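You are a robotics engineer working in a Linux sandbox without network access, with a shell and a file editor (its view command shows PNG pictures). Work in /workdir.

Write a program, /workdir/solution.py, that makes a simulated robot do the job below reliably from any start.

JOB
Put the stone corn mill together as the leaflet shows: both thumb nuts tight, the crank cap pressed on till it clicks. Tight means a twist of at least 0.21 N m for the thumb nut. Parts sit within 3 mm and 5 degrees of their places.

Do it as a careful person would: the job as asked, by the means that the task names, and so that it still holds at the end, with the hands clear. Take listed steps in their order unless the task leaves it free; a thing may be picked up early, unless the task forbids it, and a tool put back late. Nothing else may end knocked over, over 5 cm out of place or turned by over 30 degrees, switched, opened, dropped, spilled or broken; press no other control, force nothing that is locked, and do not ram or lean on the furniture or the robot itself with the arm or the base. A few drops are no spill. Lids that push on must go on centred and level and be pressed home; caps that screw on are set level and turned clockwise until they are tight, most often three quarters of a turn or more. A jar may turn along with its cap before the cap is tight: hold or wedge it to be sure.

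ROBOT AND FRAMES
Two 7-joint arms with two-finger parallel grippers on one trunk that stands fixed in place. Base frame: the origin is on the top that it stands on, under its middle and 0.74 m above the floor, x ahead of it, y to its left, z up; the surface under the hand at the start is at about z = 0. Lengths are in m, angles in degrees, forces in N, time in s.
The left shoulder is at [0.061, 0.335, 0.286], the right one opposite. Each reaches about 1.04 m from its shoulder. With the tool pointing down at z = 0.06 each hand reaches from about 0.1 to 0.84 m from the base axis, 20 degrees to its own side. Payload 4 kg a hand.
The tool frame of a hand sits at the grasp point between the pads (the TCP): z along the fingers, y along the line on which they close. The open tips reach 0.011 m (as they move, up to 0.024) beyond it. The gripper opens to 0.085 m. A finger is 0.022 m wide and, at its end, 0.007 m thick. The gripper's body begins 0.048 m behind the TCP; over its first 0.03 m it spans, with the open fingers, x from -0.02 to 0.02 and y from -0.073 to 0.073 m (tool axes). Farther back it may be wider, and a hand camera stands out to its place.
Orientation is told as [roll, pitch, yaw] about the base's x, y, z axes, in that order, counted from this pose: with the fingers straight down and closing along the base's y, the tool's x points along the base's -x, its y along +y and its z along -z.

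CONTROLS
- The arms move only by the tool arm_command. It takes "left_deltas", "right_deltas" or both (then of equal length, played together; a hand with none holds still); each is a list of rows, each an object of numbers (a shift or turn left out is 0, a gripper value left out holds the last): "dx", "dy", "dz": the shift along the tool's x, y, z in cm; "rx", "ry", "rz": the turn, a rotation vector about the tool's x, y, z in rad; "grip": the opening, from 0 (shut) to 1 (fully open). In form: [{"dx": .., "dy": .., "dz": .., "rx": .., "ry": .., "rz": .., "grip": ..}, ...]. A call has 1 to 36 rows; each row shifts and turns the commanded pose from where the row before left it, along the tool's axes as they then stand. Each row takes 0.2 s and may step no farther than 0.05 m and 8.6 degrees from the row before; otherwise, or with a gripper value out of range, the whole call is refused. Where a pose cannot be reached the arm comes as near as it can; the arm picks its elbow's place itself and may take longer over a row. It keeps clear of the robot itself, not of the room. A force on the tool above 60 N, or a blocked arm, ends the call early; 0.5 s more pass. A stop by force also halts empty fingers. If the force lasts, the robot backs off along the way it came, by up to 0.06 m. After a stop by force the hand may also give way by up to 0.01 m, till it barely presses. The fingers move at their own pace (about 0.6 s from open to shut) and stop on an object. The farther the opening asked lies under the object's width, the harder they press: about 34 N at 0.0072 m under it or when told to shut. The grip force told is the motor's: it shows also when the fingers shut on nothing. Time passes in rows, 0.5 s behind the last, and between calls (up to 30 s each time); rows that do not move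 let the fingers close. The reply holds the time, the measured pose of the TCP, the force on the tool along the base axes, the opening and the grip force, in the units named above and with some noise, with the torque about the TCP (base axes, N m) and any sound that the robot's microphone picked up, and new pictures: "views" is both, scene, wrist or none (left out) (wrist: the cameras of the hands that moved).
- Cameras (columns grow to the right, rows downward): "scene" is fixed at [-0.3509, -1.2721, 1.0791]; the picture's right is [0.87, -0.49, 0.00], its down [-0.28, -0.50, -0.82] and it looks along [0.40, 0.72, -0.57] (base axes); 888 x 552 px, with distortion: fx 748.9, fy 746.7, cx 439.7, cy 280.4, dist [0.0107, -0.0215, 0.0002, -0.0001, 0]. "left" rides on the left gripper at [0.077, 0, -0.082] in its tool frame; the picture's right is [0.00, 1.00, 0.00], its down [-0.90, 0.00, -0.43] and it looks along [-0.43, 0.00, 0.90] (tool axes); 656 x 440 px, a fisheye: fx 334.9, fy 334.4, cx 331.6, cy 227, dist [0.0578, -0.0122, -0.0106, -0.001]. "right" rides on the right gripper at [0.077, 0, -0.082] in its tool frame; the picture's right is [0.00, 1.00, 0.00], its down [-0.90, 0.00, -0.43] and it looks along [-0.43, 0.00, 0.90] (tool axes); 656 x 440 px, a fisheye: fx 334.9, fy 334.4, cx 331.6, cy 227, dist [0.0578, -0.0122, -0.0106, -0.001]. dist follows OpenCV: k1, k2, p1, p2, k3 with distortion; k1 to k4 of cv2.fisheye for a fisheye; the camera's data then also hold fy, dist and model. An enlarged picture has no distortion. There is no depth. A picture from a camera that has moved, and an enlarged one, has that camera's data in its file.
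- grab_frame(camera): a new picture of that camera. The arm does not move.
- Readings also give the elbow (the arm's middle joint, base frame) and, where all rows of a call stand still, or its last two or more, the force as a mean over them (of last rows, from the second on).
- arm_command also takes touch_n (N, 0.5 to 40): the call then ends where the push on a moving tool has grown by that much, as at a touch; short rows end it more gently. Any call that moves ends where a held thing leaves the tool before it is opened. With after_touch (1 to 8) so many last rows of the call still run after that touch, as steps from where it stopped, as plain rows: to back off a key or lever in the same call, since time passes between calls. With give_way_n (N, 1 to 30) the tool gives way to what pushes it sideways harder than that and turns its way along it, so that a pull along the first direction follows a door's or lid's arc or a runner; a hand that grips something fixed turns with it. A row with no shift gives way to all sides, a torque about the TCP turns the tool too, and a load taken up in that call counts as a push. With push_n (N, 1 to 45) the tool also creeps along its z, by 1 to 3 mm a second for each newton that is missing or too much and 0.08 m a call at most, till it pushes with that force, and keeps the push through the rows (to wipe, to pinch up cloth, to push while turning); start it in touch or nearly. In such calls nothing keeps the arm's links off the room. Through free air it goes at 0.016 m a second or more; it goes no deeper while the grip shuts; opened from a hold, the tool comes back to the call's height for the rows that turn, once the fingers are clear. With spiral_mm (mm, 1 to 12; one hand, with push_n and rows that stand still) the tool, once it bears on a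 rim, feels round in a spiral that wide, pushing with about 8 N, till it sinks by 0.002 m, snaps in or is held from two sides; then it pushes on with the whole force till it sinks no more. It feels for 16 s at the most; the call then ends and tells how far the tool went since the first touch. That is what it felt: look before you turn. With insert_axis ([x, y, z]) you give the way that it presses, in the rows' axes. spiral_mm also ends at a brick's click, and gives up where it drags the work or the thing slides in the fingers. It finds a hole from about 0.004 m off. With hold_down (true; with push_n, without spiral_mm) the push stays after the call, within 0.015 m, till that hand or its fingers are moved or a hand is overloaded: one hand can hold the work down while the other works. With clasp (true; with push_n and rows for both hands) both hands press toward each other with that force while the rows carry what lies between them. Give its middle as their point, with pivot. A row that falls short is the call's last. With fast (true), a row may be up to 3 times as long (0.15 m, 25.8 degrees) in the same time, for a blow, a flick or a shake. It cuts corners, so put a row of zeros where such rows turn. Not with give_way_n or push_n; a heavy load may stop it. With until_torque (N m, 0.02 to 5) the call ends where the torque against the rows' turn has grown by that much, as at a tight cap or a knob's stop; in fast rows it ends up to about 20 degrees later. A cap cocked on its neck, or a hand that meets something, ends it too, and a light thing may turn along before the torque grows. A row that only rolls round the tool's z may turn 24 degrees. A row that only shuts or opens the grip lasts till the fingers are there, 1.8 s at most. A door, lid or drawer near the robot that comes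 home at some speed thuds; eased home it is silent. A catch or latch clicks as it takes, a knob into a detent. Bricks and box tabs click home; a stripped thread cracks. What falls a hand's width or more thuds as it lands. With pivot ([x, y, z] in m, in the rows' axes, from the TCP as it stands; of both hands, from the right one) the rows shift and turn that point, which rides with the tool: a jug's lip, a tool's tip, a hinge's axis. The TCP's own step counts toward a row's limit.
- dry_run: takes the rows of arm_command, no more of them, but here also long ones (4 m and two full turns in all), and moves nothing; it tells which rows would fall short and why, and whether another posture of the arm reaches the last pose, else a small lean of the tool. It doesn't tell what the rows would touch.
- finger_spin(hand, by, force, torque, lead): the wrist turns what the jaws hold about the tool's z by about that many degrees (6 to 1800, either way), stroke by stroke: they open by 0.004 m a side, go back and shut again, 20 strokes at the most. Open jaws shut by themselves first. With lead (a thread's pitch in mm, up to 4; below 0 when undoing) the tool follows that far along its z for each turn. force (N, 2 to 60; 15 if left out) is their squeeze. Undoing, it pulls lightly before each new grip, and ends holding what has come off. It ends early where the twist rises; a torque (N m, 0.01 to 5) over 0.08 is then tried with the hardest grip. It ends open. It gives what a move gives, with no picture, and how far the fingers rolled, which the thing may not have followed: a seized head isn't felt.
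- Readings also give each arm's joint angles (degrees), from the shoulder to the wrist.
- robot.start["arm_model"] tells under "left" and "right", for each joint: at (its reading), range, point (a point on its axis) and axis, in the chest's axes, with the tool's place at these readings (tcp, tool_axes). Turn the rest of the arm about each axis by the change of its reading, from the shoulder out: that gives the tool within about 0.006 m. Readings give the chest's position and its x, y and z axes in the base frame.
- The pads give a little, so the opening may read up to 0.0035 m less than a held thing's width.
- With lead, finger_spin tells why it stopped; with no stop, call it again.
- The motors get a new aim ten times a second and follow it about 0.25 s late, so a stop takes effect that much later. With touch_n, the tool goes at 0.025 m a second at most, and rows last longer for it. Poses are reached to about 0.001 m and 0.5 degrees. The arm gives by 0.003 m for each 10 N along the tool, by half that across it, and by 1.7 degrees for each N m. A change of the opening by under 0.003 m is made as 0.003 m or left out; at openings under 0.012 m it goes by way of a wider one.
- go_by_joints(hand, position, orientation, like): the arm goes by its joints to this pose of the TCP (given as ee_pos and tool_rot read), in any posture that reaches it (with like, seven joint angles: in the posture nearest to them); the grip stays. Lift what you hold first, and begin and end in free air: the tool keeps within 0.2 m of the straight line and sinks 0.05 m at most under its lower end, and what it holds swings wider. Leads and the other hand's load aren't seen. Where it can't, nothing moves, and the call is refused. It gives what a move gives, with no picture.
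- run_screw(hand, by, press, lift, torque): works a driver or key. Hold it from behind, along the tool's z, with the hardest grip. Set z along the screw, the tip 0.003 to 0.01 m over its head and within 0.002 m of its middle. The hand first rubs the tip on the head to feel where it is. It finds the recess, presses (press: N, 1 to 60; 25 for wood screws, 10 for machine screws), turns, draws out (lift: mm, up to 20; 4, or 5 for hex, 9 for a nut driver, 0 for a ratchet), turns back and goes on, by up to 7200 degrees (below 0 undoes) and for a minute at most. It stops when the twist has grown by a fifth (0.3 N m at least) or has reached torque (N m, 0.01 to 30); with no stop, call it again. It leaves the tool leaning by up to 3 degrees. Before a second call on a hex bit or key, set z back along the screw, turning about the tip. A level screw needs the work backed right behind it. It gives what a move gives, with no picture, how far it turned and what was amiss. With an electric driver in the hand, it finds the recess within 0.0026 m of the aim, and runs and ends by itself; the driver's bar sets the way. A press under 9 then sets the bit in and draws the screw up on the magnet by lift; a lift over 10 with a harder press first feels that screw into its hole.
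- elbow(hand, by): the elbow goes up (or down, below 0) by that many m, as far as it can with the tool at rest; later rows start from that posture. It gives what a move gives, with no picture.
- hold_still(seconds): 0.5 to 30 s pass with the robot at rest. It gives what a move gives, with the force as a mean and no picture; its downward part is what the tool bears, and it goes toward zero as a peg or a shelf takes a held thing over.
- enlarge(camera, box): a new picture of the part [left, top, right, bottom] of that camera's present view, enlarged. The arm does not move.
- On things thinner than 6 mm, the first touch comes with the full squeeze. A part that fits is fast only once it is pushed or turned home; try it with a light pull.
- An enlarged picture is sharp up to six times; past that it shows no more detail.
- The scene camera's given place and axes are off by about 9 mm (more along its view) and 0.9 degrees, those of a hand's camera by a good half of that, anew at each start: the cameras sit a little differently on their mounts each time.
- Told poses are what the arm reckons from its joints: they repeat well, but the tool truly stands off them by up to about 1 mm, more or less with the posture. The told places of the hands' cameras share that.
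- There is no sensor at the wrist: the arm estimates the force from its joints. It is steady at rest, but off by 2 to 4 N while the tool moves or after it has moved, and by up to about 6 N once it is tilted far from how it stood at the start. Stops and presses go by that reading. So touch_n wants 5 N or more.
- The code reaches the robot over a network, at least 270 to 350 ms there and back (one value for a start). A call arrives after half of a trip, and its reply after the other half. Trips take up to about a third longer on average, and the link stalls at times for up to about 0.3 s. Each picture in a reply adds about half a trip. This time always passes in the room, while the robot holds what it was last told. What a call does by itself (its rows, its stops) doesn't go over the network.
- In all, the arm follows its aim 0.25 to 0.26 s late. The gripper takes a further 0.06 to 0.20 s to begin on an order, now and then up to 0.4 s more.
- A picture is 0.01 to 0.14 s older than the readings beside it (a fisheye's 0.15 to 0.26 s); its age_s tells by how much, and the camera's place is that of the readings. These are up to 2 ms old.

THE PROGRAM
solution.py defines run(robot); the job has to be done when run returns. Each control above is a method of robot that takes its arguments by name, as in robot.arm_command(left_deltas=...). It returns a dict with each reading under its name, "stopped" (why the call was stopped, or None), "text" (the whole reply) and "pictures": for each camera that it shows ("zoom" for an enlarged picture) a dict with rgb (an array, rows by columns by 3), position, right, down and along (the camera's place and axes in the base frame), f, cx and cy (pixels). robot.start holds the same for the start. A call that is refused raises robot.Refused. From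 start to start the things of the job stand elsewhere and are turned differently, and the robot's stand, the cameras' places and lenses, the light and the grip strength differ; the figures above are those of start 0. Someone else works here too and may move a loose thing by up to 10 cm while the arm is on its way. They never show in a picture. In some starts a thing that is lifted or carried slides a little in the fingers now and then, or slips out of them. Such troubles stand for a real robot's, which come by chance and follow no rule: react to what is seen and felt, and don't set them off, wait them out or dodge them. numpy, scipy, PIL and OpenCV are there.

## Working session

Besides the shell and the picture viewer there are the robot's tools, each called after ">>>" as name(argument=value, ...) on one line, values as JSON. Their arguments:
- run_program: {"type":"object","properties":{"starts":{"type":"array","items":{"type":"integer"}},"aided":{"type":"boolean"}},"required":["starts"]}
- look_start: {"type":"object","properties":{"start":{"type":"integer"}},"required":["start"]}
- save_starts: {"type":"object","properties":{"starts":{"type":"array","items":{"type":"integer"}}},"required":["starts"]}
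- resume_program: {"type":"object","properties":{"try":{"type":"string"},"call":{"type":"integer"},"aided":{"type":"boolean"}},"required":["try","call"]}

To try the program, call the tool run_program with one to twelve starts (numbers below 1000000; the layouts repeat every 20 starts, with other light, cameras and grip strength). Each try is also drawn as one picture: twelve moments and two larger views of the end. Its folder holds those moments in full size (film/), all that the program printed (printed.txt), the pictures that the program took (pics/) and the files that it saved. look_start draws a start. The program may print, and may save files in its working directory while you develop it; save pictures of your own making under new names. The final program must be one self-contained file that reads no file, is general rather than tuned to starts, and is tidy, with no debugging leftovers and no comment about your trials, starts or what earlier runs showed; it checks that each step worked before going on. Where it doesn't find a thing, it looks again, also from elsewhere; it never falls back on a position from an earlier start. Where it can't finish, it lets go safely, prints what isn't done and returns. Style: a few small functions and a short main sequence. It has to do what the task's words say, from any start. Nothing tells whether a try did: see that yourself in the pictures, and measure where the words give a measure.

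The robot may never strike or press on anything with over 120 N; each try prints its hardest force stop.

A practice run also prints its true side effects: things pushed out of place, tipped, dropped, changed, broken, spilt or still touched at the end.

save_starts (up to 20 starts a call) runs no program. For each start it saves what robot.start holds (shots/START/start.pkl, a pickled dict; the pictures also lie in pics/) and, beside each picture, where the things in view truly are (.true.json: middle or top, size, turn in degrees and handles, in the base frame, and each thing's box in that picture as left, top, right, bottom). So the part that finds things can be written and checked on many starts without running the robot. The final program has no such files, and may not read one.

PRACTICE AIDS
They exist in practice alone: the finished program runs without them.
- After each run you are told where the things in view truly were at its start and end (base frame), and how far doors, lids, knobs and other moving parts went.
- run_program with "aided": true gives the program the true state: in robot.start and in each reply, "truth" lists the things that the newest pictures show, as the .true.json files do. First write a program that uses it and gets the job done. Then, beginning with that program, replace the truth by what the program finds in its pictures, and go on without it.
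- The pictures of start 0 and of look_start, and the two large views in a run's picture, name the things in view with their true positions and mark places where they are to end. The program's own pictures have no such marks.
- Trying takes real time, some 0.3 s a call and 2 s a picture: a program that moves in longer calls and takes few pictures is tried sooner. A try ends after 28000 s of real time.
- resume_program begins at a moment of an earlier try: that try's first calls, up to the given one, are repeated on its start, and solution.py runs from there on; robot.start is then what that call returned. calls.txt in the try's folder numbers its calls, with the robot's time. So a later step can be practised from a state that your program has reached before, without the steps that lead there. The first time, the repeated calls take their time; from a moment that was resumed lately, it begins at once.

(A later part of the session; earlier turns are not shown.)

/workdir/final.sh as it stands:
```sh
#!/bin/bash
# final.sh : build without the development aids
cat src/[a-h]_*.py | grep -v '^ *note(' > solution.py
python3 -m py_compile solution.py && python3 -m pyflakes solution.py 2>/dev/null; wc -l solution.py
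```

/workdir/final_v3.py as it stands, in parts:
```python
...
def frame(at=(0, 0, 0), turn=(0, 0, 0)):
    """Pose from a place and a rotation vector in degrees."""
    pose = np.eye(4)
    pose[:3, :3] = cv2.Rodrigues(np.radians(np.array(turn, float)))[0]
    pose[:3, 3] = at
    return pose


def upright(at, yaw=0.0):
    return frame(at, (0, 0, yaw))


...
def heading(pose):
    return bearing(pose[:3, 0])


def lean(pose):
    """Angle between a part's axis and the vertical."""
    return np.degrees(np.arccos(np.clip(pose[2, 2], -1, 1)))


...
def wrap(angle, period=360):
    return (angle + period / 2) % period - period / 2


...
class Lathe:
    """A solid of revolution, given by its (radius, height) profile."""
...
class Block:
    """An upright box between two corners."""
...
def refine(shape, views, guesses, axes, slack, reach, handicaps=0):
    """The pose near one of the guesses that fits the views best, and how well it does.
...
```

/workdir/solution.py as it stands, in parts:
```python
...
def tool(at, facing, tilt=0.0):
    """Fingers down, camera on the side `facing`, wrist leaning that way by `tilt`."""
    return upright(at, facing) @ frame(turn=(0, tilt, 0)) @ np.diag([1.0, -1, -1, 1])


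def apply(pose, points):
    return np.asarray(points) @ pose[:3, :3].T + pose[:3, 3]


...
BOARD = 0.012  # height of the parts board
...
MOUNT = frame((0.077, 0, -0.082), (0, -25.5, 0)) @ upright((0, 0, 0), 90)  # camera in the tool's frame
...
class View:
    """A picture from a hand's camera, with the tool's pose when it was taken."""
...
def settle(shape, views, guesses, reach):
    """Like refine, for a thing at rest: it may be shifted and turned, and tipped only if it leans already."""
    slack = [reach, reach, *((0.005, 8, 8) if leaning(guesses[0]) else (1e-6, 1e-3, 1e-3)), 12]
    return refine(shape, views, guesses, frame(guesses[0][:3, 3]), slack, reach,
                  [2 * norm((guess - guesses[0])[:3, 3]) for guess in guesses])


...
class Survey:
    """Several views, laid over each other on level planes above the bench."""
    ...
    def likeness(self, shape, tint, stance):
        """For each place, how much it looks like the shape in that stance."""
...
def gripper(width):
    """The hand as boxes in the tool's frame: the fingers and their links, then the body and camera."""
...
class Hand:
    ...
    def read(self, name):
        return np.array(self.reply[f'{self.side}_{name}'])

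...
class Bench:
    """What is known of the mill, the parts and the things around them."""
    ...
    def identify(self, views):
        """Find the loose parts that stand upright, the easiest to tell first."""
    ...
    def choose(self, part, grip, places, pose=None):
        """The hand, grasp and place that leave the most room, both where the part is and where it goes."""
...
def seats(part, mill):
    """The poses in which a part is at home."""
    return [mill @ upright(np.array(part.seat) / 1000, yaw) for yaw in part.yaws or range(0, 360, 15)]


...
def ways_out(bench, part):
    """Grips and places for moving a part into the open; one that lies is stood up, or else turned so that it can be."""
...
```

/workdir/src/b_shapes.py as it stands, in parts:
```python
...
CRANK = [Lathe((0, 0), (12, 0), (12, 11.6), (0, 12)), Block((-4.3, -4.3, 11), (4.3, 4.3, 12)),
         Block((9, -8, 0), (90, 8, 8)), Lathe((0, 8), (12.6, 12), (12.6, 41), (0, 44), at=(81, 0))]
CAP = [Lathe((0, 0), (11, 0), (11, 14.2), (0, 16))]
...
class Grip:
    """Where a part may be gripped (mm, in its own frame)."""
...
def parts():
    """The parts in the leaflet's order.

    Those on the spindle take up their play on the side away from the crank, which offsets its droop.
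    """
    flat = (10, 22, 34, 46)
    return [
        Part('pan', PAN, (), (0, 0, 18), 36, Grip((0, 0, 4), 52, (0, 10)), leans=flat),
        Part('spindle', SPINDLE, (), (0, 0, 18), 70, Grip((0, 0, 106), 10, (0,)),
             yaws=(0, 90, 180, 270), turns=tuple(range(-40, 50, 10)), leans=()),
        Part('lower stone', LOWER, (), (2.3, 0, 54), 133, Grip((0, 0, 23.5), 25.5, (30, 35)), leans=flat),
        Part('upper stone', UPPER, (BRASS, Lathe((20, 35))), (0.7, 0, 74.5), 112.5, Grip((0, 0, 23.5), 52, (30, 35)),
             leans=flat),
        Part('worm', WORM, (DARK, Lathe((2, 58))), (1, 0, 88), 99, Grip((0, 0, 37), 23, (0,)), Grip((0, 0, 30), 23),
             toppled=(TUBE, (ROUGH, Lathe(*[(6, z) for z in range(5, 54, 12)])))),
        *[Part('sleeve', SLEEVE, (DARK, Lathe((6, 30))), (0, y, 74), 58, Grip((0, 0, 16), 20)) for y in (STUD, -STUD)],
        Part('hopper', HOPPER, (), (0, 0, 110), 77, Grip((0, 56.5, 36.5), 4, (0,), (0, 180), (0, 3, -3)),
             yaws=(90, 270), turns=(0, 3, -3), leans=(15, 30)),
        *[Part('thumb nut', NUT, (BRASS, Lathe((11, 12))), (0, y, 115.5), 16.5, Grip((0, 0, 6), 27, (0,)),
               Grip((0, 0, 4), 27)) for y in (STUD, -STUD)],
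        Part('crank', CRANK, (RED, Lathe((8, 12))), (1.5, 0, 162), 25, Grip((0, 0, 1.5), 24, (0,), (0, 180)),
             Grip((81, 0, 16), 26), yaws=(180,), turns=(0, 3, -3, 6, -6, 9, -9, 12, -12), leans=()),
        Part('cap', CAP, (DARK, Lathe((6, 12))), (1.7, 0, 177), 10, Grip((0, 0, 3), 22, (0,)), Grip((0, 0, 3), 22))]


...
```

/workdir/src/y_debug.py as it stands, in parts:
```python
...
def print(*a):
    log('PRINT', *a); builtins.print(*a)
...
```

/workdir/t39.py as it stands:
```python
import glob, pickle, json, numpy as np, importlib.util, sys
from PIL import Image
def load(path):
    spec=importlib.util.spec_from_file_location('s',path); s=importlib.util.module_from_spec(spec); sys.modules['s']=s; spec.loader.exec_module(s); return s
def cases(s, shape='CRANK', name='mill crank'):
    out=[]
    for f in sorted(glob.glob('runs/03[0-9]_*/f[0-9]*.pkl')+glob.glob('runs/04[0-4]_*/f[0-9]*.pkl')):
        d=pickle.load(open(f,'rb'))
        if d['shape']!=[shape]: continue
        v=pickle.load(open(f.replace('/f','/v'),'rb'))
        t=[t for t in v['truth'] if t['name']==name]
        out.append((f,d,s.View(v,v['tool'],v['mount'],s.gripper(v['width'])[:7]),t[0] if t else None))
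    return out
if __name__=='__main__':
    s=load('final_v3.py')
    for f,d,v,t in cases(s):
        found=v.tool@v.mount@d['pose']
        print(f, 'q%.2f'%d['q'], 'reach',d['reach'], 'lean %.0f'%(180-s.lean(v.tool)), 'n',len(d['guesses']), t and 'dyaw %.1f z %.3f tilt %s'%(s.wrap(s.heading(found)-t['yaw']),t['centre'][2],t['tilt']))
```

```bash
cd /workdir; cat > t40.py <<'EOF'
from t39 import *
s=load('final_v3.py')
from s import *
C=[(f,d,v,t) for f,d,v,t in cases(s) if t and t['tilt']==0 and abs(t['centre'][2]-0.034)<0.0006 and d['reach']==0.008]
C=[c for c in C if lean(c[2].tool)<175]+[c for c in C if lean(c[2].tool)>=175][::3]
print(len(C))
def model(p):
    return [Lathe((0,0),(12,0),(12,11.6),(0,12)), Block((-4.3,-4.3,11),(4.3,4.3,12)),
            Block((9,-p['w'],0),(p['e'],p['w'],p['h']))]+([Block((9,-p['w'],0),(p['e'],p['w'],p['b']))] if p['b'] else [])+[
            Lathe((0,p['h']),(p['r'],p['z0']),(p['r'],p['z1']),(0,44),at=(p['x'],0))]
def score(p,show=False):
    qs=[]
    for f,d,v,t in C:
        P=upright((*t['centre'][:2],0.012),t['yaw'])@frame((-0.041,0,0))
        found,q=refine(model(p),[v],[P],frame(P[:3,3]),[0.002,0.002,1e-6,1e-3,1e-3,1],0.001)
        qs.append(q)
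        if show: print(f,round(180-lean(v.tool)),round(q,2),((found-P)[:2,3]*1000).round(1),round(wrap(heading(found)-t['yaw']),1))
    return np.mean(qs)
p=dict(w=8,h=8,e=90,b=0,r=12.6,z0=12,z1=41,x=81)
print(score(p,True))
for k,vals in (('h',(5,5.5,6,6.5,7,7.5,8)),('w',(7,7.5,8,8.5,9)),('h',(5,5.5,6,6.5,7)),('b',(0,0.1,0.5)),('r',(12,12.3,12.6,13)),('x',(80,80.5,81,81.5,82)),('z1',(38,39,40,41,42)),('z0',(9,10,11,12,13)),('e',(88,89,90,91))):
    r=[score(dict(p,**{k:x})) for x in vals]; p[k]=vals[int(np.argmax(r))]; print(k,dict(zip(vals,np.round(r,3).tolist())),flush=True)
print(p,score(p,True))
EOF
time python3 t40.py
```

```text
10
runs/039_start313/f494.pkl 30 0.41 [-1.1 -0.8] 0.3
runs/039_start321/f431.pkl 20 0.41 [-0.8 -0.5] -0.3
runs/039_start322/f398.pkl 30 0.54 [ 0.7 -0.1] -0.0
runs/042_start421/f668.pkl 20 0.44 [ 0.1 -0.1] 0.0
runs/042_start421/f732.pkl 20 0.45 [0.4 0.2] -0.1
runs/035_start107/f476.pkl 0 0.71 [-0.8  0.3] 0.2
runs/039_start313/f507.pkl 0 0.68 [-0.3 -0.7] -0.0
runs/039_start316/f354.pkl 0 0.66 [ 1. -1.] -0.3
runs/039_start319/f421.pkl 0 0.62 [ 0.7 -0.5] -0.4
runs/039_start323/f491.pkl 0 0.68 [-0.2  0.4] 0.1
0.5604660524707387
h {5: 0.627, 5.5: 0.619, 6: 0.601, 6.5: 0.576, 7: 0.577, 7.5: 0.561, 8: 0.56}
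w {7: 0.562, 7.5: 0.572, 8: 0.627, 8.5: 0.533, 9: 0.559}
h {5: 0.627, 5.5: 0.619, 6: 0.601, 6.5: 0.576, 7: 0.577}
b {0: 0.627, 0.1: 0.627, 0.5: 0.636}
r {12: 0.658, 12.3: 0.659, 12.6: 0.636, 13: 0.62}
x {80: 0.639, 80.5: 0.642, 81: 0.659, 81.5: 0.667, 82: 0.712}
z1 {38: 0.649, 39: 0.661, 40: 0.696, 41: 0.712, 42: 0.671}
z0 {9: 0.686, 10: 0.685, 11: 0.695, 12: 0.712, 13: 0.706}
e {88: 0.713, 89: 0.715, 90: 0.712, 91: 0.704}
runs/039_start313/f494.pkl 30 0.59 [-1.5 -1. ] 0.1
runs/039_start321/f431.pkl 20 0.56 [-0.9 -0.1] 0.1
runs/039_start322/f398.pkl 30 0.79 [ 0.8 -0.1] -0.5
runs/042_start421/f668.pkl 20 0.57 [0.5 0.7] 0.0
runs/042_start421/f732.pkl 20 0.62 [0.4 0.1] 0.3
runs/035_start107/f476.pkl 0 0.91 [-0.8  0.3] 0.0
runs/039_start313/f507.pkl 0 0.79 [-0.3 -0.7] 0.0
runs/039_start316/f354.pkl 0 0.82 [ 1. -1.] -0.3
runs/039_start319/f421.pkl 0 0.74 [ 0.7 -0.5] -0.4
runs/039_start323/f491.pkl 0 0.78 [-0.2  0.4] 0.1
{'w': 8, 'h': 5, 'e': 89, 'b': 0.5, 'r': 12.3, 'z0': 12, 'z1': 41, 'x': 82} 0.7153008142763311
real	1m0.066s
user	1m0.290s
sys	0m0.471s
```

```bash
cd /workdir; cat > t41.py <<'EOF'
from t39 import *
s=load('final_v3.py')
from s import *
C=[(f,d,v,t) for f,d,v,t in cases(s) if t and t['tilt']==0 and abs(t['centre'][2]-0.034)<0.0006 and d['reach']==0.008]
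C=[c for c in C if lean(c[2].tool)<175]+[c for c in C if lean(c[2].tool)>=175][::2]
def model(p):
    return [Lathe((0,0),(p['R'],0),(p['R'],p['H']),(0,12)), Block((-p['q'],-p['q'],11),(p['q'],p['q'],12)),
            Block((9,-p['w'],0),(p['e'],p['w'],p['h']))]+([Block((9,-p['w'],0),(p['e'],p['w'],p['b']))] if p['b'] else [])+[
            Lathe((0,p['h']),(p['r0'],p['z0']),(p['r'],p['z1']),(0,44),at=(p['x'],0))]
def score(p,show=False):
    qs=[]
    for f,d,v,t in C:
        P=upright((*t['centre'][:2],0.012),t['yaw'])@frame((-0.041,0,0))
        found,q=refine(model(p),[v],[P],frame(P[:3,3]),[0.002,0.002,1e-6,1e-3,1e-3,1],0.001)
        qs.append(q)
        if show: print(f,round(180-lean(v.tool)),round(q,2),((found-P)[:2,3]*1000).round(1),round(wrap(heading(found)-t['yaw']),1))
    return np.mean(qs)
p={'w': 8, 'h': 5, 'e': 89, 'b': 0.5, 'r': 12.3, 'r0': 12.3, 'z0': 12, 'z1': 41, 'x': 82,'R':12,'H':11.6,'q':4.3}
for k,vals in (('h',(4,4.5,4.8,5,5.3)),('x',(81.7,82,82.3,82.6)),('r',(12,12.15,12.3,12.5)),('z1',(40.5,41,41.5)),('b',(0,0.3,0.5,0.8)),('z0',(8,10,11,12,13)),('H',(11.2,11.4,11.6,11.9)),('q',(4.1,4.3,4.5)),('e',(88,89,90,91,92))):
    r=[score(dict(p,**{k:x},**({'r0':x} if k=='r' else {}))) for x in vals]; p[k]=vals[int(np.argmax(r))]; p['r0']=p['r']; print(k,dict(zip(vals,np.round(r,3).tolist())),flush=True)
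print(p,score(p,True))
EOF
time python3 t41.py
```

```text
h {4: 0.73, 4.5: 0.732, 4.8: 0.731, 5: 0.74, 5.3: 0.729}
x {81.7: 0.711, 82: 0.74, 82.3: 0.732, 82.6: 0.7}
r {12: 0.717, 12.15: 0.732, 12.3: 0.74, 12.5: 0.705}
z1 {40.5: 0.736, 41: 0.74, 41.5: 0.709}
b {0: 0.728, 0.3: 0.737, 0.5: 0.74, 0.8: 0.736}
z0 {8: 0.714, 10: 0.712, 11: 0.718, 12: 0.74, 13: 0.728}
H {11.2: 0.734, 11.4: 0.742, 11.6: 0.74, 11.9: 0.721}
q {4.1: 0.724, 4.3: 0.742, 4.5: 0.744}
e {88: 0.737, 89: 0.744, 90: 0.743, 91: 0.736, 92: 0.738}
runs/039_start313/f494.pkl 30 0.61 [-1.8 -1. ] 0.0
runs/039_start321/f431.pkl 20 0.62 [-1. -0.] 0.2
runs/039_start322/f398.pkl 30 0.79 [ 0.9 -0.1] -0.4
runs/042_start421/f668.pkl 20 0.63 [0.4 0.8] 0.1
runs/042_start421/f732.pkl 20 0.62 [0.4 0.3] 0.4
runs/035_start107/f476.pkl 0 0.91 [-0.8  0.3] 0.0
runs/039_start312/f363.pkl 0 0.77 [0.5 1.1] 0.1
runs/039_start314/f372.pkl 0 0.74 [0.3 1.3] 0.2
runs/039_start316/f354.pkl 0 0.82 [ 0.9 -1. ] -0.2
runs/039_start318/f385.pkl 0 0.92 [0.7 1. ] 0.4
runs/039_start321/f444.pkl 0 0.73 [0.9 0.2] 0.3
runs/039_start323/f491.pkl 0 0.77 [-0.3  0.4] 0.1
runs/042_start421/f745.pkl 0 0.76 [ 1.8 -0.8] -0.2
{'w': 8, 'h': 5, 'e': 89, 'b': 0.5, 'r': 12.3, 'r0': 12.3, 'z0': 12, 'z1': 41, 'x': 82, 'R': 12, 'H': 11.4, 'q': 4.5} 0.7439615134511222
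real	1m7.349s
user	1m7.715s
sys	0m0.409s
```

```bash
cd /workdir; python3 - <<'EOF'
p='src/b_shapes.py'; s=open(p).read()
s=s.replace("""         Block((9, -8, 0), (90, 8, 8)), Lathe((0, 8), (12.6, 12), (12.6, 41), (0, 44), at=(81, 0))]""",
"""         *[Block((9, -8, 0), (90, 8, top)) for top in (0.5, 5)],  # the arm's lower and upper edges
         Lathe((0, 5), (12.3, 12), (12.3, 41), (0, 44), at=(82, 0))]""")
s=s.replace("Grip((81, 0, 16), 26)","Grip((82, 0, 16), 26)")
open(p,'w').write(s)
EOF
./final.sh; cat > t42.py <<'EOF'
from t39 import *
import sys
s=load(sys.argv[1])
from s import *
rng=np.random.default_rng(1)
class H:
    def __init__(h,v): h.v=v
    def look(h,*a): return h.v
turns=parts()[10].turns
A=cases(s)
C=[(f,v,upright((*t['centre'][:2],0.012),t['yaw'])@frame((-0.041,0,0))) for f,d,v,t in A if t and t['tilt']==0 and abs(t['centre'][2]-0.034)<0.0006 and d['reach']==0.008]
C=[c for c in C if lean(c[1].tool)<175]+[c for c in C if lean(c[1].tool)>=175][::3]
j=json.load(open('runs/045_start521/pics/456_zoom.json')); cam=np.eye(4); cam[:3,:3]=Rotation.from_matrix(np.array([j['right'],j['down'],j['along']]).T).as_matrix(); cam[:3,3]=j['position']
j['rgb']=np.array(Image.open('runs/045_start521/pics/456_zoom.png').convert('RGB'))
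C.append(('521',View(j,cam@inv(MOUNT),MOUNT@frame((0.00056,-0.00439,0.01492),(-0.046,0.773,-0.21)),gripper(0.038)[:7]),upright((0.282,-0.306,0.012),-90)))
for f,v,P in C:
    r=[]
    for k in range(6):
        G=P@upright((0.041,0,0))@upright((*rng.uniform(-0.004,0.004,2),0),rng.uniform(-6,6))@upright((-0.041,0,0))
        F,q=settle(CRANK,[v],[G@upright((0,0,0),t) for t in turns],0.008)
        r.append('%.1f/%.2f'%(wrap(heading(F)-heading(P)),q))
    print(f[-22:],round(180-lean(v.tool)),' '.join(r),flush=True)
EOF
(python3 t42.py final_v3.py > /tmp/a.txt & python3 t42.py solution.py > /tmp/b.txt; wait); cat /tmp/a.txt; echo; cat /tmp/b.txt
```

```text
1226 solution.py
/039_start313/f494.pkl 30 0.4/0.43 1.4/0.41 0.3/0.45 0.4/0.43 -4.4/0.42 -4.4/0.43
/039_start321/f431.pkl 20 5.5/0.45 11.8/0.43 6.1/0.45 5.3/0.43 6.8/0.44 7.5/0.43
/039_start322/f398.pkl 30 -0.1/0.52 -1.5/0.53 -0.1/0.53 -2.4/0.49 -0.1/0.55 1.1/0.47
/042_start421/f668.pkl 20 6.6/0.47 5.3/0.48 4.0/0.48 6.2/0.47 6.3/0.47 5.1/0.46
/042_start421/f732.pkl 20 6.3/0.48 7.6/0.47 7.4/0.48 6.0/0.47 6.2/0.48 6.5/0.48
/035_start107/f476.pkl 0 0.3/0.70 -0.2/0.66 0.9/0.67 0.3/0.70 0.3/0.70 0.3/0.69
/039_start313/f507.pkl 0 -0.0/0.70 -0.1/0.71 -0.1/0.68 -0.1/0.70 -0.1/0.69 -0.1/0.69
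/039_start316/f354.pkl 0 -0.3/0.69 -0.7/0.72 -0.3/0.70 -0.3/0.67 -0.3/0.70 -0.6/0.69
/039_start319/f421.pkl 0 -0.5/0.63 -0.5/0.64 -0.5/0.64 -0.5/0.64 -0.5/0.65 -0.5/0.65
/039_start323/f491.pkl 0 0.1/0.67 0.1/0.67 0.1/0.68 0.1/0.66 0.1/0.67 0.2/0.66
521 20 5.4/0.48 6.0/0.47 12.5/0.48 7.3/0.47 6.5/0.47 5.4/0.47

/039_start313/f494.pkl 30 0.1/0.60 0.1/0.60 0.1/0.59 0.1/0.61 0.1/0.62 0.4/0.53
/039_start321/f431.pkl 20 0.2/0.58 0.2/0.59 0.2/0.57 0.2/0.59 0.2/0.60 0.2/0.59
/039_start322/f398.pkl 30 -0.5/0.73 -0.5/0.72 -0.5/0.73 -0.5/0.77 -0.5/0.75 -0.4/0.63
/042_start421/f668.pkl 20 0.0/0.60 0.0/0.61 0.0/0.60 0.0/0.60 0.0/0.60 0.0/0.60
/042_start421/f732.pkl 20 0.3/0.61 0.3/0.61 0.3/0.63 0.3/0.62 0.3/0.62 0.3/0.62
/035_start107/f476.pkl 0 0.0/0.90 0.0/0.92 0.0/0.89 0.0/0.89 0.0/0.88 0.0/0.91
/039_start313/f507.pkl 0 -0.0/0.75 0.0/0.78 -0.0/0.75 0.0/0.78 -0.0/0.76 0.0/0.76
/039_start316/f354.pkl 0 -0.3/0.82 -0.5/0.83 -0.3/0.84 -0.3/0.84 -0.3/0.83 -0.3/0.80
/039_start319/f421.pkl 0 -0.4/0.77 -0.4/0.77 -0.4/0.77 -0.4/0.76 -0.4/0.75 -0.4/0.76
/039_start323/f491.pkl 0 0.1/0.76 0.1/0.76 0.1/0.78 0.1/0.77 0.1/0.77 0.1/0.77
521 20 -0.1/0.62 -0.1/0.62 -0.2/0.62 -0.1/0.61 -0.1/0.61 -0.1/0.60
```

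```bash
cd /workdir; cat > t43.py <<'EOF'
from t39 import *
s=load('solution.py')
from s import *
A=[c for c in cases(s) if c[1]['reach']==0.005 and c[3] and '039_' in c[0]]
for f,d,v,t in A:
    old=v.tool@v.mount@d['pose']
    n=len(d['guesses']); hc=0 if n==9 else [0.04*(i>0)+4*0.005*(i//(n//2) if n==8 and 0 else 0) for i in range(n)]
    new,q=refine(CRANK,[v],d['guesses'],d['axes'],d['slack'],d['reach'],hc)
    e=lambda P:((np.array(t['centre'])-apply(P,(0.041,0,0.022)))*1000).round(1).tolist()
    print(f[5:],'seat' if n==9 else 'hand','q %.2f->%.2f'%(d['q'],q),'err',e(old),e(new),'yaw %.1f %.1f'%(wrap(heading(old)-t['yaw']),wrap(heading(new)-t['yaw'])),'hub move',((new-old)[:3,3]*1000).round(1).tolist(),'tilt',t['tilt'],round(lean(old),1),round(lean(new),1))
EOF
python3 t43.py | cut -c5-
```

```text
start312/f369.pkl hand q 0.51->0.65 err [0.2, 0.1, 0.3] [-0.3, 0.1, -0.2] yaw -0.0 -0.0 hub move [0.2, -0.0, -0.1] tilt 0 1.2 0.4
start312/f377.pkl seat q 0.65->0.75 err [-0.5, -0.5, -0.2] [-0.5, -0.4, -0.3] yaw 0.2 0.2 hub move [0.0, -0.0, 0.0] tilt 5 4.5 4.5
start312/f398.pkl seat q 0.53->0.59 err [-0.4, -0.4, -0.2] [-0.5, -0.5, -0.5] yaw 0.1 0.2 hub move [0.1, 0.0, 0.2] tilt 4 4.5 4.4
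start313/f500.pkl hand q 0.54->0.49 err [-0.3, 2.4, 1.1] [-0.5, 2.4, -0.2] yaw 1.7 1.2 hub move [-0.0, 0.6, 0.2] tilt 0 2.2 0.4
start313/f513.pkl hand q 0.50->0.64 err [0.1, -0.0, -0.3] [-0.0, -0.0, -0.4] yaw 0.2 0.2 hub move [0.0, 0.1, 0.0] tilt 0 0.8 0.6
start313/f521.pkl seat q 0.62->0.78 err [-0.2, 0.1, -0.5] [-0.2, 0.1, -0.4] yaw -0.2 -0.3 hub move [-0.0, 0.0, -0.1] tilt 5 4.6 4.6
start313/f544.pkl seat q 0.48->0.62 err [-0.0, -0.5, -0.6] [0.1, -0.5, -0.3] yaw -0.0 -0.1 hub move [-0.1, -0.1, -0.2] tilt 5 4.4 4.4
start314/f378.pkl hand q 0.50->0.68 err [-0.4, -0.5, 0.2] [-0.5, -0.3, 0.2] yaw -0.1 0.1 hub move [0.1, 0.0, 0.1] tilt 0 0.7 0.9
start314/f386.pkl seat q 0.64->0.78 err [-0.6, 0.3, -0.3] [-0.6, 0.4, -0.4] yaw -0.2 -0.1 hub move [0.0, -0.0, 0.1] tilt 4 4.5 4.4
start314/f447.pkl seat q 0.49->0.59 err [1.1, -0.2, -0.3] [-0.4, -0.1, -0.4] yaw -0.4 -0.3 hub move [1.4, -0.0, -0.1] tilt 4 4.6 4.4
start315/f386.pkl hand q 0.57->0.64 err [0.1, -0.3, 0.3] [0.0, -0.4, 0.2] yaw 0.3 0.2 hub move [0.1, 0.0, 0.1] tilt 0 0.7 0.8
start315/f394.pkl seat q 0.68->0.76 err [0.2, -0.4, -0.2] [0.1, -0.4, -0.8] yaw -0.4 -0.4 hub move [0.0, -0.0, 0.3] tilt 4 4.5 4.2
start315/f416.pkl seat q 0.55->0.52 err [0.2, -0.1, -0.6] [-0.4, -0.1, -0.5] yaw 0.4 0.6 hub move [0.6, 0.2, -0.1] tilt 4 4.5 4.5
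start316/f360.pkl hand q 0.67->0.73 err [-0.9, -1.1, 2.3] [-1.0, -1.0, 2.2] yaw 0.2 0.3 hub move [0.1, 0.0, 0.1] tilt 0 0.9 0.8
start316/f368.pkl seat q 0.72->0.81 err [-0.8, -0.2, -0.3] [-0.8, -0.3, -0.1] yaw -0.1 -0.1 hub move [-0.0, -0.1, -0.1] tilt 4 4.3 4.4
start316/f389.pkl seat q 0.56->0.64 err [0.7, 0.1, -0.5] [-0.7, 0.1, -0.5] yaw -0.0 0.1 hub move [1.3, 0.1, -0.1] tilt 4 4.6 4.3
start317/f454.pkl hand q 0.46->0.61 err [-0.2, -0.6, 0.5] [-0.3, -0.4, 0.4] yaw -0.7 -0.4 hub move [0.0, -0.0, 0.0] tilt 0 1.1 0.9
start317/f462.pkl seat q 0.70->0.79 err [0.0, -0.2, -0.2] [-0.1, -0.2, -0.5] yaw 0.1 0.1 hub move [0.1, -0.0, 0.2] tilt 4 4.5 4.4
start317/f496.pkl seat q 0.45->0.59 err [1.3, -0.9, -0.6] [-0.1, -0.8, -0.5] yaw 0.6 0.5 hub move [1.2, 0.0, -0.3] tilt 4 4.6 4.3
start318/f391.pkl hand q 0.59->0.72 err [-1.5, 0.4, -1.0] [-1.4, -0.3, -0.6] yaw 1.7 0.7 hub move [0.1, 0.0, -0.1] tilt 1 0.3 0.3
start318/f399.pkl seat q 0.79->0.77 err [-1.5, 0.2, 0.5] [-1.8, 0.5, 0.9] yaw -0.4 -0.1 hub move [0.3, 0.1, -0.5] tilt 4 4.6 4.5
start318/f421.pkl seat q 0.48->0.53 err [0.4, 0.1, -0.8] [0.5, 0.1, -0.2] yaw -0.4 -0.3 hub move [-0.1, 0.1, -0.4] tilt 4 4.4 4.7
start318/f427.pkl seat q 0.54->0.61 err [-0.6, -0.3, -0.4] [-0.6, -0.2, -0.4] yaw 0.1 0.1 hub move [0.1, 0.0, 0.0] tilt 4 4.3 4.3
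start319/f427.pkl hand q 0.52->0.65 err [0.0, -0.0, 0.6] [-0.2, 0.2, -0.0] yaw -0.6 -0.3 hub move [-0.1, 0.0, 0.0] tilt 0 1.0 0.2
start319/f435.pkl seat q 0.62->0.73 err [-0.6, -0.5, -0.8] [-0.6, -0.5, -0.8] yaw 0.0 -0.1 hub move [-0.0, -0.0, -0.0] tilt 5 4.4 4.3
start319/f458.pkl seat q 0.45->0.66 err [0.4, 0.6, -0.5] [-1.0, 0.6, -0.6] yaw -0.1 0.0 hub move [1.3, 0.1, -0.2] tilt 5 4.7 4.3
start321/f437.pkl hand q 0.39->0.32 err [-1.8, 5.2, -1.1] [-1.8, 5.2, -1.2] yaw 4.5 4.5 hub move [0.0, 0.0, 0.0] tilt 0 1.3 1.1
start321/f450.pkl hand q 0.52->0.68 err [-1.1, 0.1, -0.0] [-1.1, -0.1, -0.0] yaw 0.4 0.1 hub move [0.0, -0.0, 0.0] tilt 0 0.8 0.9
start321/f458.pkl seat q 0.64->0.78 err [-0.3, 0.5, 0.7] [-0.5, 0.7, 0.2] yaw -0.2 0.0 hub move [0.1, -0.0, 0.3] tilt 4 4.3 4.0
start321/f479.pkl seat q 0.48->0.58 err [1.2, 0.4, 0.6] [1.3, 0.5, 1.0] yaw -0.5 -0.2 hub move [-0.0, -0.0, -0.2] tilt 4 4.4 4.6
start321/f485.pkl seat q 0.47->0.52 err [1.0, -0.1, -0.4] [0.9, -0.2, -0.0] yaw 0.2 0.2 hub move [0.1, 0.1, -0.3] tilt 4 4.5 4.7
start322/f404.pkl hand q 0.50->0.63 err [-0.2, 1.0, -0.1] [0.1, 0.8, 0.2] yaw -0.1 -0.3 hub move [-0.3, 0.1, -0.3] tilt 0 0.6 0.8
start322/f417.pkl hand q 0.46->0.48 err [-2.1, 0.0, -3.5] [-2.1, 0.4, -3.3] yaw -0.6 -0.3 hub move [0.0, -0.1, -0.0] tilt 7 1.5 1.8
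start322/f425.pkl seat q 0.64->0.70 err [0.8, -0.4, 1.2] [0.7, -0.4, 1.3] yaw -0.1 -0.1 hub move [0.1, -0.0, 0.1] tilt 6 4.6 4.7
start322/f448.pkl seat q 0.50->0.66 err [1.4, 0.0, 0.4] [-0.1, 0.0, 0.2] yaw -0.0 0.1 hub move [1.4, 0.0, 0.0] tilt 5 4.5 4.3
start323/f497.pkl hand q 0.56->0.66 err [0.3, -0.4, 0.5] [0.2, -0.4, 0.4] yaw -0.5 -0.5 hub move [0.1, 0.0, 0.1] tilt 0 0.8 0.8
start323/f505.pkl seat q 0.67->0.73 err [0.2, -0.1, -0.5] [0.2, -0.2, -0.6] yaw 0.2 0.0 hub move [0.0, -0.0, 0.1] tilt 4 4.3 4.2
start323/f539.pkl seat q 0.53->0.55 err [1.6, -0.7, -0.8] [1.7, -0.7, -0.1] yaw -0.0 -0.2 hub move [-0.0, -0.1, -0.4] tilt 4 4.4 4.8
```

```bash
cd /workdir; cat > t44.py <<'EOF'
import glob,re,pickle,collections,numpy as np
R=collections.defaultdict(list)
for f in sorted(glob.glob('runs/03[4-9]_*/log.txt')+glob.glob('runs/04[0-2]_*/log.txt')):
    part=None
    for l in open(f):
        m=re.search(r'===== (?:recover )?(.*)',l)
        if m: part=m.group(1).strip()
        m=re.search(r'\(o(\d+)\) \[true-seen \[(.*?)\] tilt (\d+) yaw (-?\d+) seen (-?\d+)\]\s+(locate|in hand|seated) ([\d.]+)',l)
        if m:
            e=np.array(eval(m.group(2))); R[part,m.group(6)].append((np.hypot(*e[:2]),abs(e[2]),float(m.group(7)),f[5:-8]+'/'+m.group(1),int(m.group(3))))
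for k,v in R.items():
    a=np.array([x[:3] for x in v]); w=max(v)
    print(k,len(v),'xy med %.1f p90 %.1f'%(np.median(a[:,0]),np.percentile(a[:,0],90)),'z max %.1f'%a[:,1].max(),'q min %.2f med %.2f'%(a[:,2].min(),np.median(a[:,2])),'worst %.1f %s q%.2f tilt%d'%(w[0],w[3],w[2],w[4]))
EOF
python3 t44.py; cat t35.py | head -40; ls t2[0-9].py
```

```text
('pan', 'locate') 33 xy med 0.5 p90 1.0 z max 48.0 q min 0.18 med 0.65 worst 195.0 042_start421/121 q0.26 tilt48
('pan', 'in hand') 24 xy med 0.7 p90 0.9 z max 1.5 q min 0.59 med 0.71 worst 1.1 039_start314/064 q0.67 tilt0
('pan', 'seated') 26 xy med 0.6 p90 1.2 z max 29.2 q min 0.29 med 0.63 worst 155.0 042_start421/071 q0.29 tilt48
('spindle', 'locate') 28 xy med 0.4 p90 1.0 z max 0.5 q min 0.66 med 0.82 worst 1.5 042_start421/128 q0.66 tilt1
('spindle', 'in hand') 28 xy med 0.5 p90 1.2 z max 1.6 q min 0.73 med 0.80 worst 1.7 039_start312/078 q0.73 tilt0
('spindle', 'seated') 28 xy med 0.4 p90 1.0 z max 0.7 q min 0.69 med 0.78 worst 1.2 042_start421/139 q0.75 tilt0
('lower stone', 'locate') 28 xy med 0.4 p90 1.0 z max 49.0 q min 0.21 med 0.90 worst 579.7 042_start421/142 q0.21 tilt0
('lower stone', 'in hand') 24 xy med 0.6 p90 0.9 z max 1.0 q min 0.75 med 0.80 worst 1.2 039_start312/092 q0.78 tilt1
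('lower stone', 'seated') 25 xy med 0.6 p90 1.1 z max 6.9 q min 0.24 med 0.80 worst 68.7 042_start420/103 q0.24 tilt124
('upper stone', 'locate') 26 xy med 0.4 p90 1.1 z max 0.5 q min 0.69 med 0.92 worst 1.5 042_start421/171 q0.69 tilt0
('upper stone', 'in hand') 24 xy med 0.7 p90 1.0 z max 0.8 q min 0.82 med 0.88 worst 1.3 034_start110/137 q0.90 tilt0
('upper stone', 'seated') 26 xy med 0.6 p90 0.9 z max 85.6 q min 0.24 med 0.81 worst 203.5 042_start420/180 q0.30 tilt180
('worm', 'locate') 31 xy med 0.6 p90 90.1 z max 18.0 q min 0.11 med 0.91 worst 90.9 039_start320/162 q0.12 tilt90
('worm', 'in hand') 26 xy med 0.5 p90 0.8 z max 0.9 q min 0.80 med 0.90 worst 1.5 039_start312/123 q0.86 tilt0
('worm', 'seated') 24 xy med 0.7 p90 1.2 z max 34.4 q min 0.36 med 0.75 worst 1.6 042_start421/313 q0.36 tilt0
('sleeve', 'locate') 59 xy med 0.4 p90 1.1 z max 74.0 q min 0.20 med 0.72 worst 132.5 042_start421/402 q0.20 tilt0
('sleeve', 'in hand') 78 xy med 0.6 p90 1.1 z max 2.7 q min 0.16 med 0.61 worst 2.3 039_start313/274 q0.25 tilt0
('sleeve', 'seated') 49 xy med 0.6 p90 1.0 z max 75.1 q min 0.30 med 0.71 worst 107.1 042_start420/419 q0.30 tilt0
('hopper', 'locate') 27 xy med 0.5 p90 1.2 z max 14.0 q min 0.26 med 0.79 worst 3.7 042_start421/530 q0.26 tilt17
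('hopper', 'in hand') 24 xy med 0.5 p90 0.8 z max 0.9 q min 0.68 med 0.75 worst 1.1 039_start317/171 q0.77 tilt2
('hopper', 'seated') 25 xy med 0.7 p90 1.4 z max 92.1 q min 0.33 med 0.80 worst 98.6 042_start421/480 q0.33 tilt30
('thumb nut', 'locate') 56 xy med 0.5 p90 0.9 z max 0.5 q min 0.17 med 0.67 worst 57.4 034_start106/205 q0.17 tilt0
('thumb nut', 'in hand') 54 xy med 0.6 p90 0.9 z max 0.8 q min 0.57 med 0.69 worst 1.5 039_start312/182 q0.68 tilt0
('thumb nut', 'seated') 29 xy med 0.7 p90 1.6 z max 114.6 q min 0.14 med 0.66 worst 54.5 042_start421/619 q0.14 tilt0
('crank', 'locate') 33 xy med 1.2 p90 2.7 z max 0.5 q min 0.42 med 0.70 worst 4.9 042_start421/668 q0.49 tilt0
('crank', 'in hand') 17 xy med 1.0 p90 3.7 z max 3.5 q min 0.39 med 0.52 worst 5.6 042_start421/738 q0.42 tilt0
('crank', 'seated') 13 xy med 0.7 p90 1.2 z max 1.2 q min 0.62 med 0.65 worst 1.5 039_start318/399 q0.79 tilt4
('cap', 'locate') 20 xy med 0.9 p90 1.4 z max 0.0 q min 0.38 med 0.59 worst 198.7 042_start420/689 q0.38 tilt0
('cap', 'in hand') 19 xy med 0.7 p90 1.1 z max 0.9 q min 0.20 med 0.45 worst 1.9 039_start314/434 q0.31 tilt0
('cap', 'seated') 30 xy med 0.7 p90 1.4 z max 177.7 q min 0.17 med 0.52 worst 110.9 042_start421/771 q0.17 tilt0
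# regression of the planner and of identify against final_v2 on saved states
from t25 import *
import types
old=types.ModuleType('old'); sys.modules['old']=old; exec(open('final_v2.py').read(),old.__dict__)
def old_bench(path):
    s=pickle.load(open(path,'rb')); b=old.Bench(Fake(s['lens'])); b.mill=s['mill']
    for p,x in zip(b.parts,s['poses']): p.pose,p.home=x
    for h,x in zip(b.hands,s['hands']): h.mount,h.mill=x
    return b
def job(path):
    b,o=bench_of(path),old_bench(path); ks=[i for i,p in enumerate(b.parts) if not p.home]
    if not ks or b.parts[ks[0]].pose is None: return None
    k=ks[0]; R=[]
    for B,S in ((b,seats),(o,old.seats)):
        p=B.parts[k]; pl=B.choose(p,p.grip,lambda h:S(p,h.mill)); kind='proper'
        if not pl: places=B.free_places(p); pl=B.choose(p,p.spare or p.grip,lambda h:places); kind='spare'
        R.append(None if not pl else (kind,pl[0].side,round(heading(p.pose@pl[1])),round(180-lean(pl[1])),round(heading(pl[2]@pl[1])),int(pl[2][0,3]*1000),int(pl[2][1,3]*1000)))
    return path,b.parts[k].name,R
if __name__=='__main__':
    P=[l.split()[0] for l in open('/tmp/diff.txt')]
    R=[r for r in Pool(2).map(job,P) if r]; print(len(R))
    for p,n,(a,b) in R:
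        if a!=b: print(p,n,a,b)
t20.py
t21.py
t22.py
t23.py
t24.py
t25.py
t26.py
t27.py
t28.py
t29.py
```

```bash
cd /workdir; cat > t45.py <<'EOF'
from t39 import *
import sys,re
s=load(sys.argv[1])
from s import *
class R: pass
for d in sorted(glob.glob('runs/039_*')+glob.glob('runs/034_*')+glob.glob('runs/044_*')):
    st=sorted(glob.glob(d+'/state_*.pkl'),key=lambda f:int(re.findall(r'(\d+)\.pkl',f)[0]))
    if not st: continue
    S=pickle.load(open(st[0],'rb')); n=S['calls']
    vs=[pickle.load(open(f,'rb')) for f in sorted(glob.glob(d+'/v0*.pkl')) if int(f[-7:-4])<=n]
    vs=[v for v in vs if v.get('model')=='fisheye'][-6:]
    r=R(); r.start={'pictures':dict(zip(('left','right'),S['lens']))}
    for h in ('left','right'): r.start.update({h+'_ee_pos':[0.4,0,0.3],h+'_tool_rot':[0,0,0]})
    b=Bench(r); b.mill=S['mill']
    for h,x in zip(b.hands,S['hands']): h.mount,h.mill=x
    b.parts[1].pose=S['poses'][1][0]
    views=[View(v,v['tool'],v['mount'],gripper(v['width'])[:7]) for v in vs]
    b.identify(views); T=[t for v in vs for t in v['truth'] if t['name']=='mill crank']
    c=b.parts[10]
    if not T or c.pose is None: print(d,'no truth' if not T else 'NOT FOUND'); continue
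    sc=Survey(views).likeness(CRANK,c.tint,upright((0,0,BOARD),heading(c.pose))).max()
    for p in b.parts[:10]: p.pose=seats(p,b.mill)[0]; p.home=True
    pl=b.choose(c,c.grip,lambda h:seats(c,h.mill)); kind='proper'
    if not pl: g,places=next(ways_out(b,c)); pl=b.choose(c,g,lambda h:places); kind='spare'
    print(d[5:],'%.2f'%sc,((apply(c.pose,(0.041,0,0))-T[0]['centre'])[:2]*1000).round().tolist(),round(wrap(heading(c.pose)-T[0]['yaw'])),kind,pl and (pl[0].side,round(heading(pl[1])),round(180-lean(pl[1]))),flush=True)
EOF
(python3 t45.py final_v3.py > /tmp/a.txt & python3 t45.py solution.py > /tmp/b.txt; wait); paste /tmp/a.txt <(cut -d' ' -f2- /tmp/b.txt)
```

```text
Still running in the background as job /tmp/bash_jobs.1000/7c3274f34bef (pid 20667).
```

```bash
cd /workdir; paste /tmp/a.txt <(cut -d' ' -f2- /tmp/b.txt)
```

```text
034_start100 0.32 [0.0, 2.0] 0 proper ('right', 180, 0)	0.32 [0.0, 2.0] 0 proper ('right', 180, 0)
034_start101 0.26 [0.0, -0.0] 0 spare ('right', 75, 20)	0.26 [0.0, -0.0] 0 spare ('right', 75, 20)
034_start102 0.32 [4.0, 3.0] -1 spare ('right', 165, 30)	0.32 [4.0, 3.0] -1 spare ('right', 165, 30)
034_start103 0.33 [2.0, 2.0] 0 proper ('left', 180, 0)	0.33 [2.0, 2.0] 0 proper ('left', 180, 0)
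034_start106 0.52 [2.0, 2.0] 2 proper ('right', 180, 0)	0.52 [2.0, 2.0] 2 proper ('right', 180, 0)
034_start107 0.44 [-0.0, 2.0] 2 proper ('right', 0, 0)	0.46 [-0.0, 2.0] 2 proper ('right', 0, 0)
034_start110 0.35 [1.0, 1.0] 0 proper ('left', 0, 0)	0.35 [1.0, 3.0] 0 proper ('right', 180, 0)
034_start204 0.34 [5.0, 4.0] 0 spare ('right', 75, 10)	0.33 [2.0, 2.0] -5 spare ('right', 75, 10)
034_start206 0.52 [2.0, 2.0] 2 proper ('right', 180, 0)	0.53 [2.0, 2.0] 2 proper ('right', 180, 0)
034_start211 0.42 [-1.0, 0.0] -1 proper ('left', 180, 0)	0.43 [-1.0, 0.0] -1 proper ('left', 180, 0)
034_start43 0.36 [-0.0, 2.0] 0 proper ('left', 180, 0)	0.36 [2.0, 2.0] 0 proper ('left', 180, 0)
034_start65 0.34 [0.0, 2.0] 0 proper ('right', 180, 0)	0.34 [0.0, 2.0] 0 proper ('right', 180, 0)
039_start312 0.41 [2.0, 1.0] 1 proper ('right', 180, 0)	0.42 [2.0, 3.0] 1 proper ('right', 180, 0)
039_start313 0.42 [3.0, 1.0] 2 spare ('right', -45, 30)	0.44 [3.0, 1.0] 2 spare ('right', -45, 30)
039_start314 0.32 [2.0, 2.0] 0 proper ('right', 180, 0)	0.33 [0.0, 2.0] 0 proper ('right', 180, 0)
```

```bash
cd /workdir; kill -- -$(cat /tmp/bash_jobs.1000/7c3274f34bef/pid); ./final.sh; awk 'length>120{print FILENAME": "FNR": "length}' solution.py; cp solution.py final_v4.py; diff final_v3.py final_v4.py
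```

```text
1226 solution.py
212c212,213
<          Block((9, -8, 0), (90, 8, 8)), Lathe((0, 8), (12.6, 12), (12.6, 41), (0, 44), at=(81, 0))]
---
>          *[Block((9, -8, 0), (90, 8, top)) for top in (0.5, 5)],  # the arm's lower and upper edges
>          Lathe((0, 5), (12.3, 12), (12.3, 41), (0, 44), at=(82, 0))]
286c287
<              Grip((81, 0, 16), 26), yaws=(180,), turns=(0, 3, -3, 6, -6, 9, -9, 12, -12), leans=()),
---
>              Grip((82, 0, 16), 26), yaws=(180,), turns=(0, 3, -3, 6, -6, 9, -9, 12, -12), leans=()),
```

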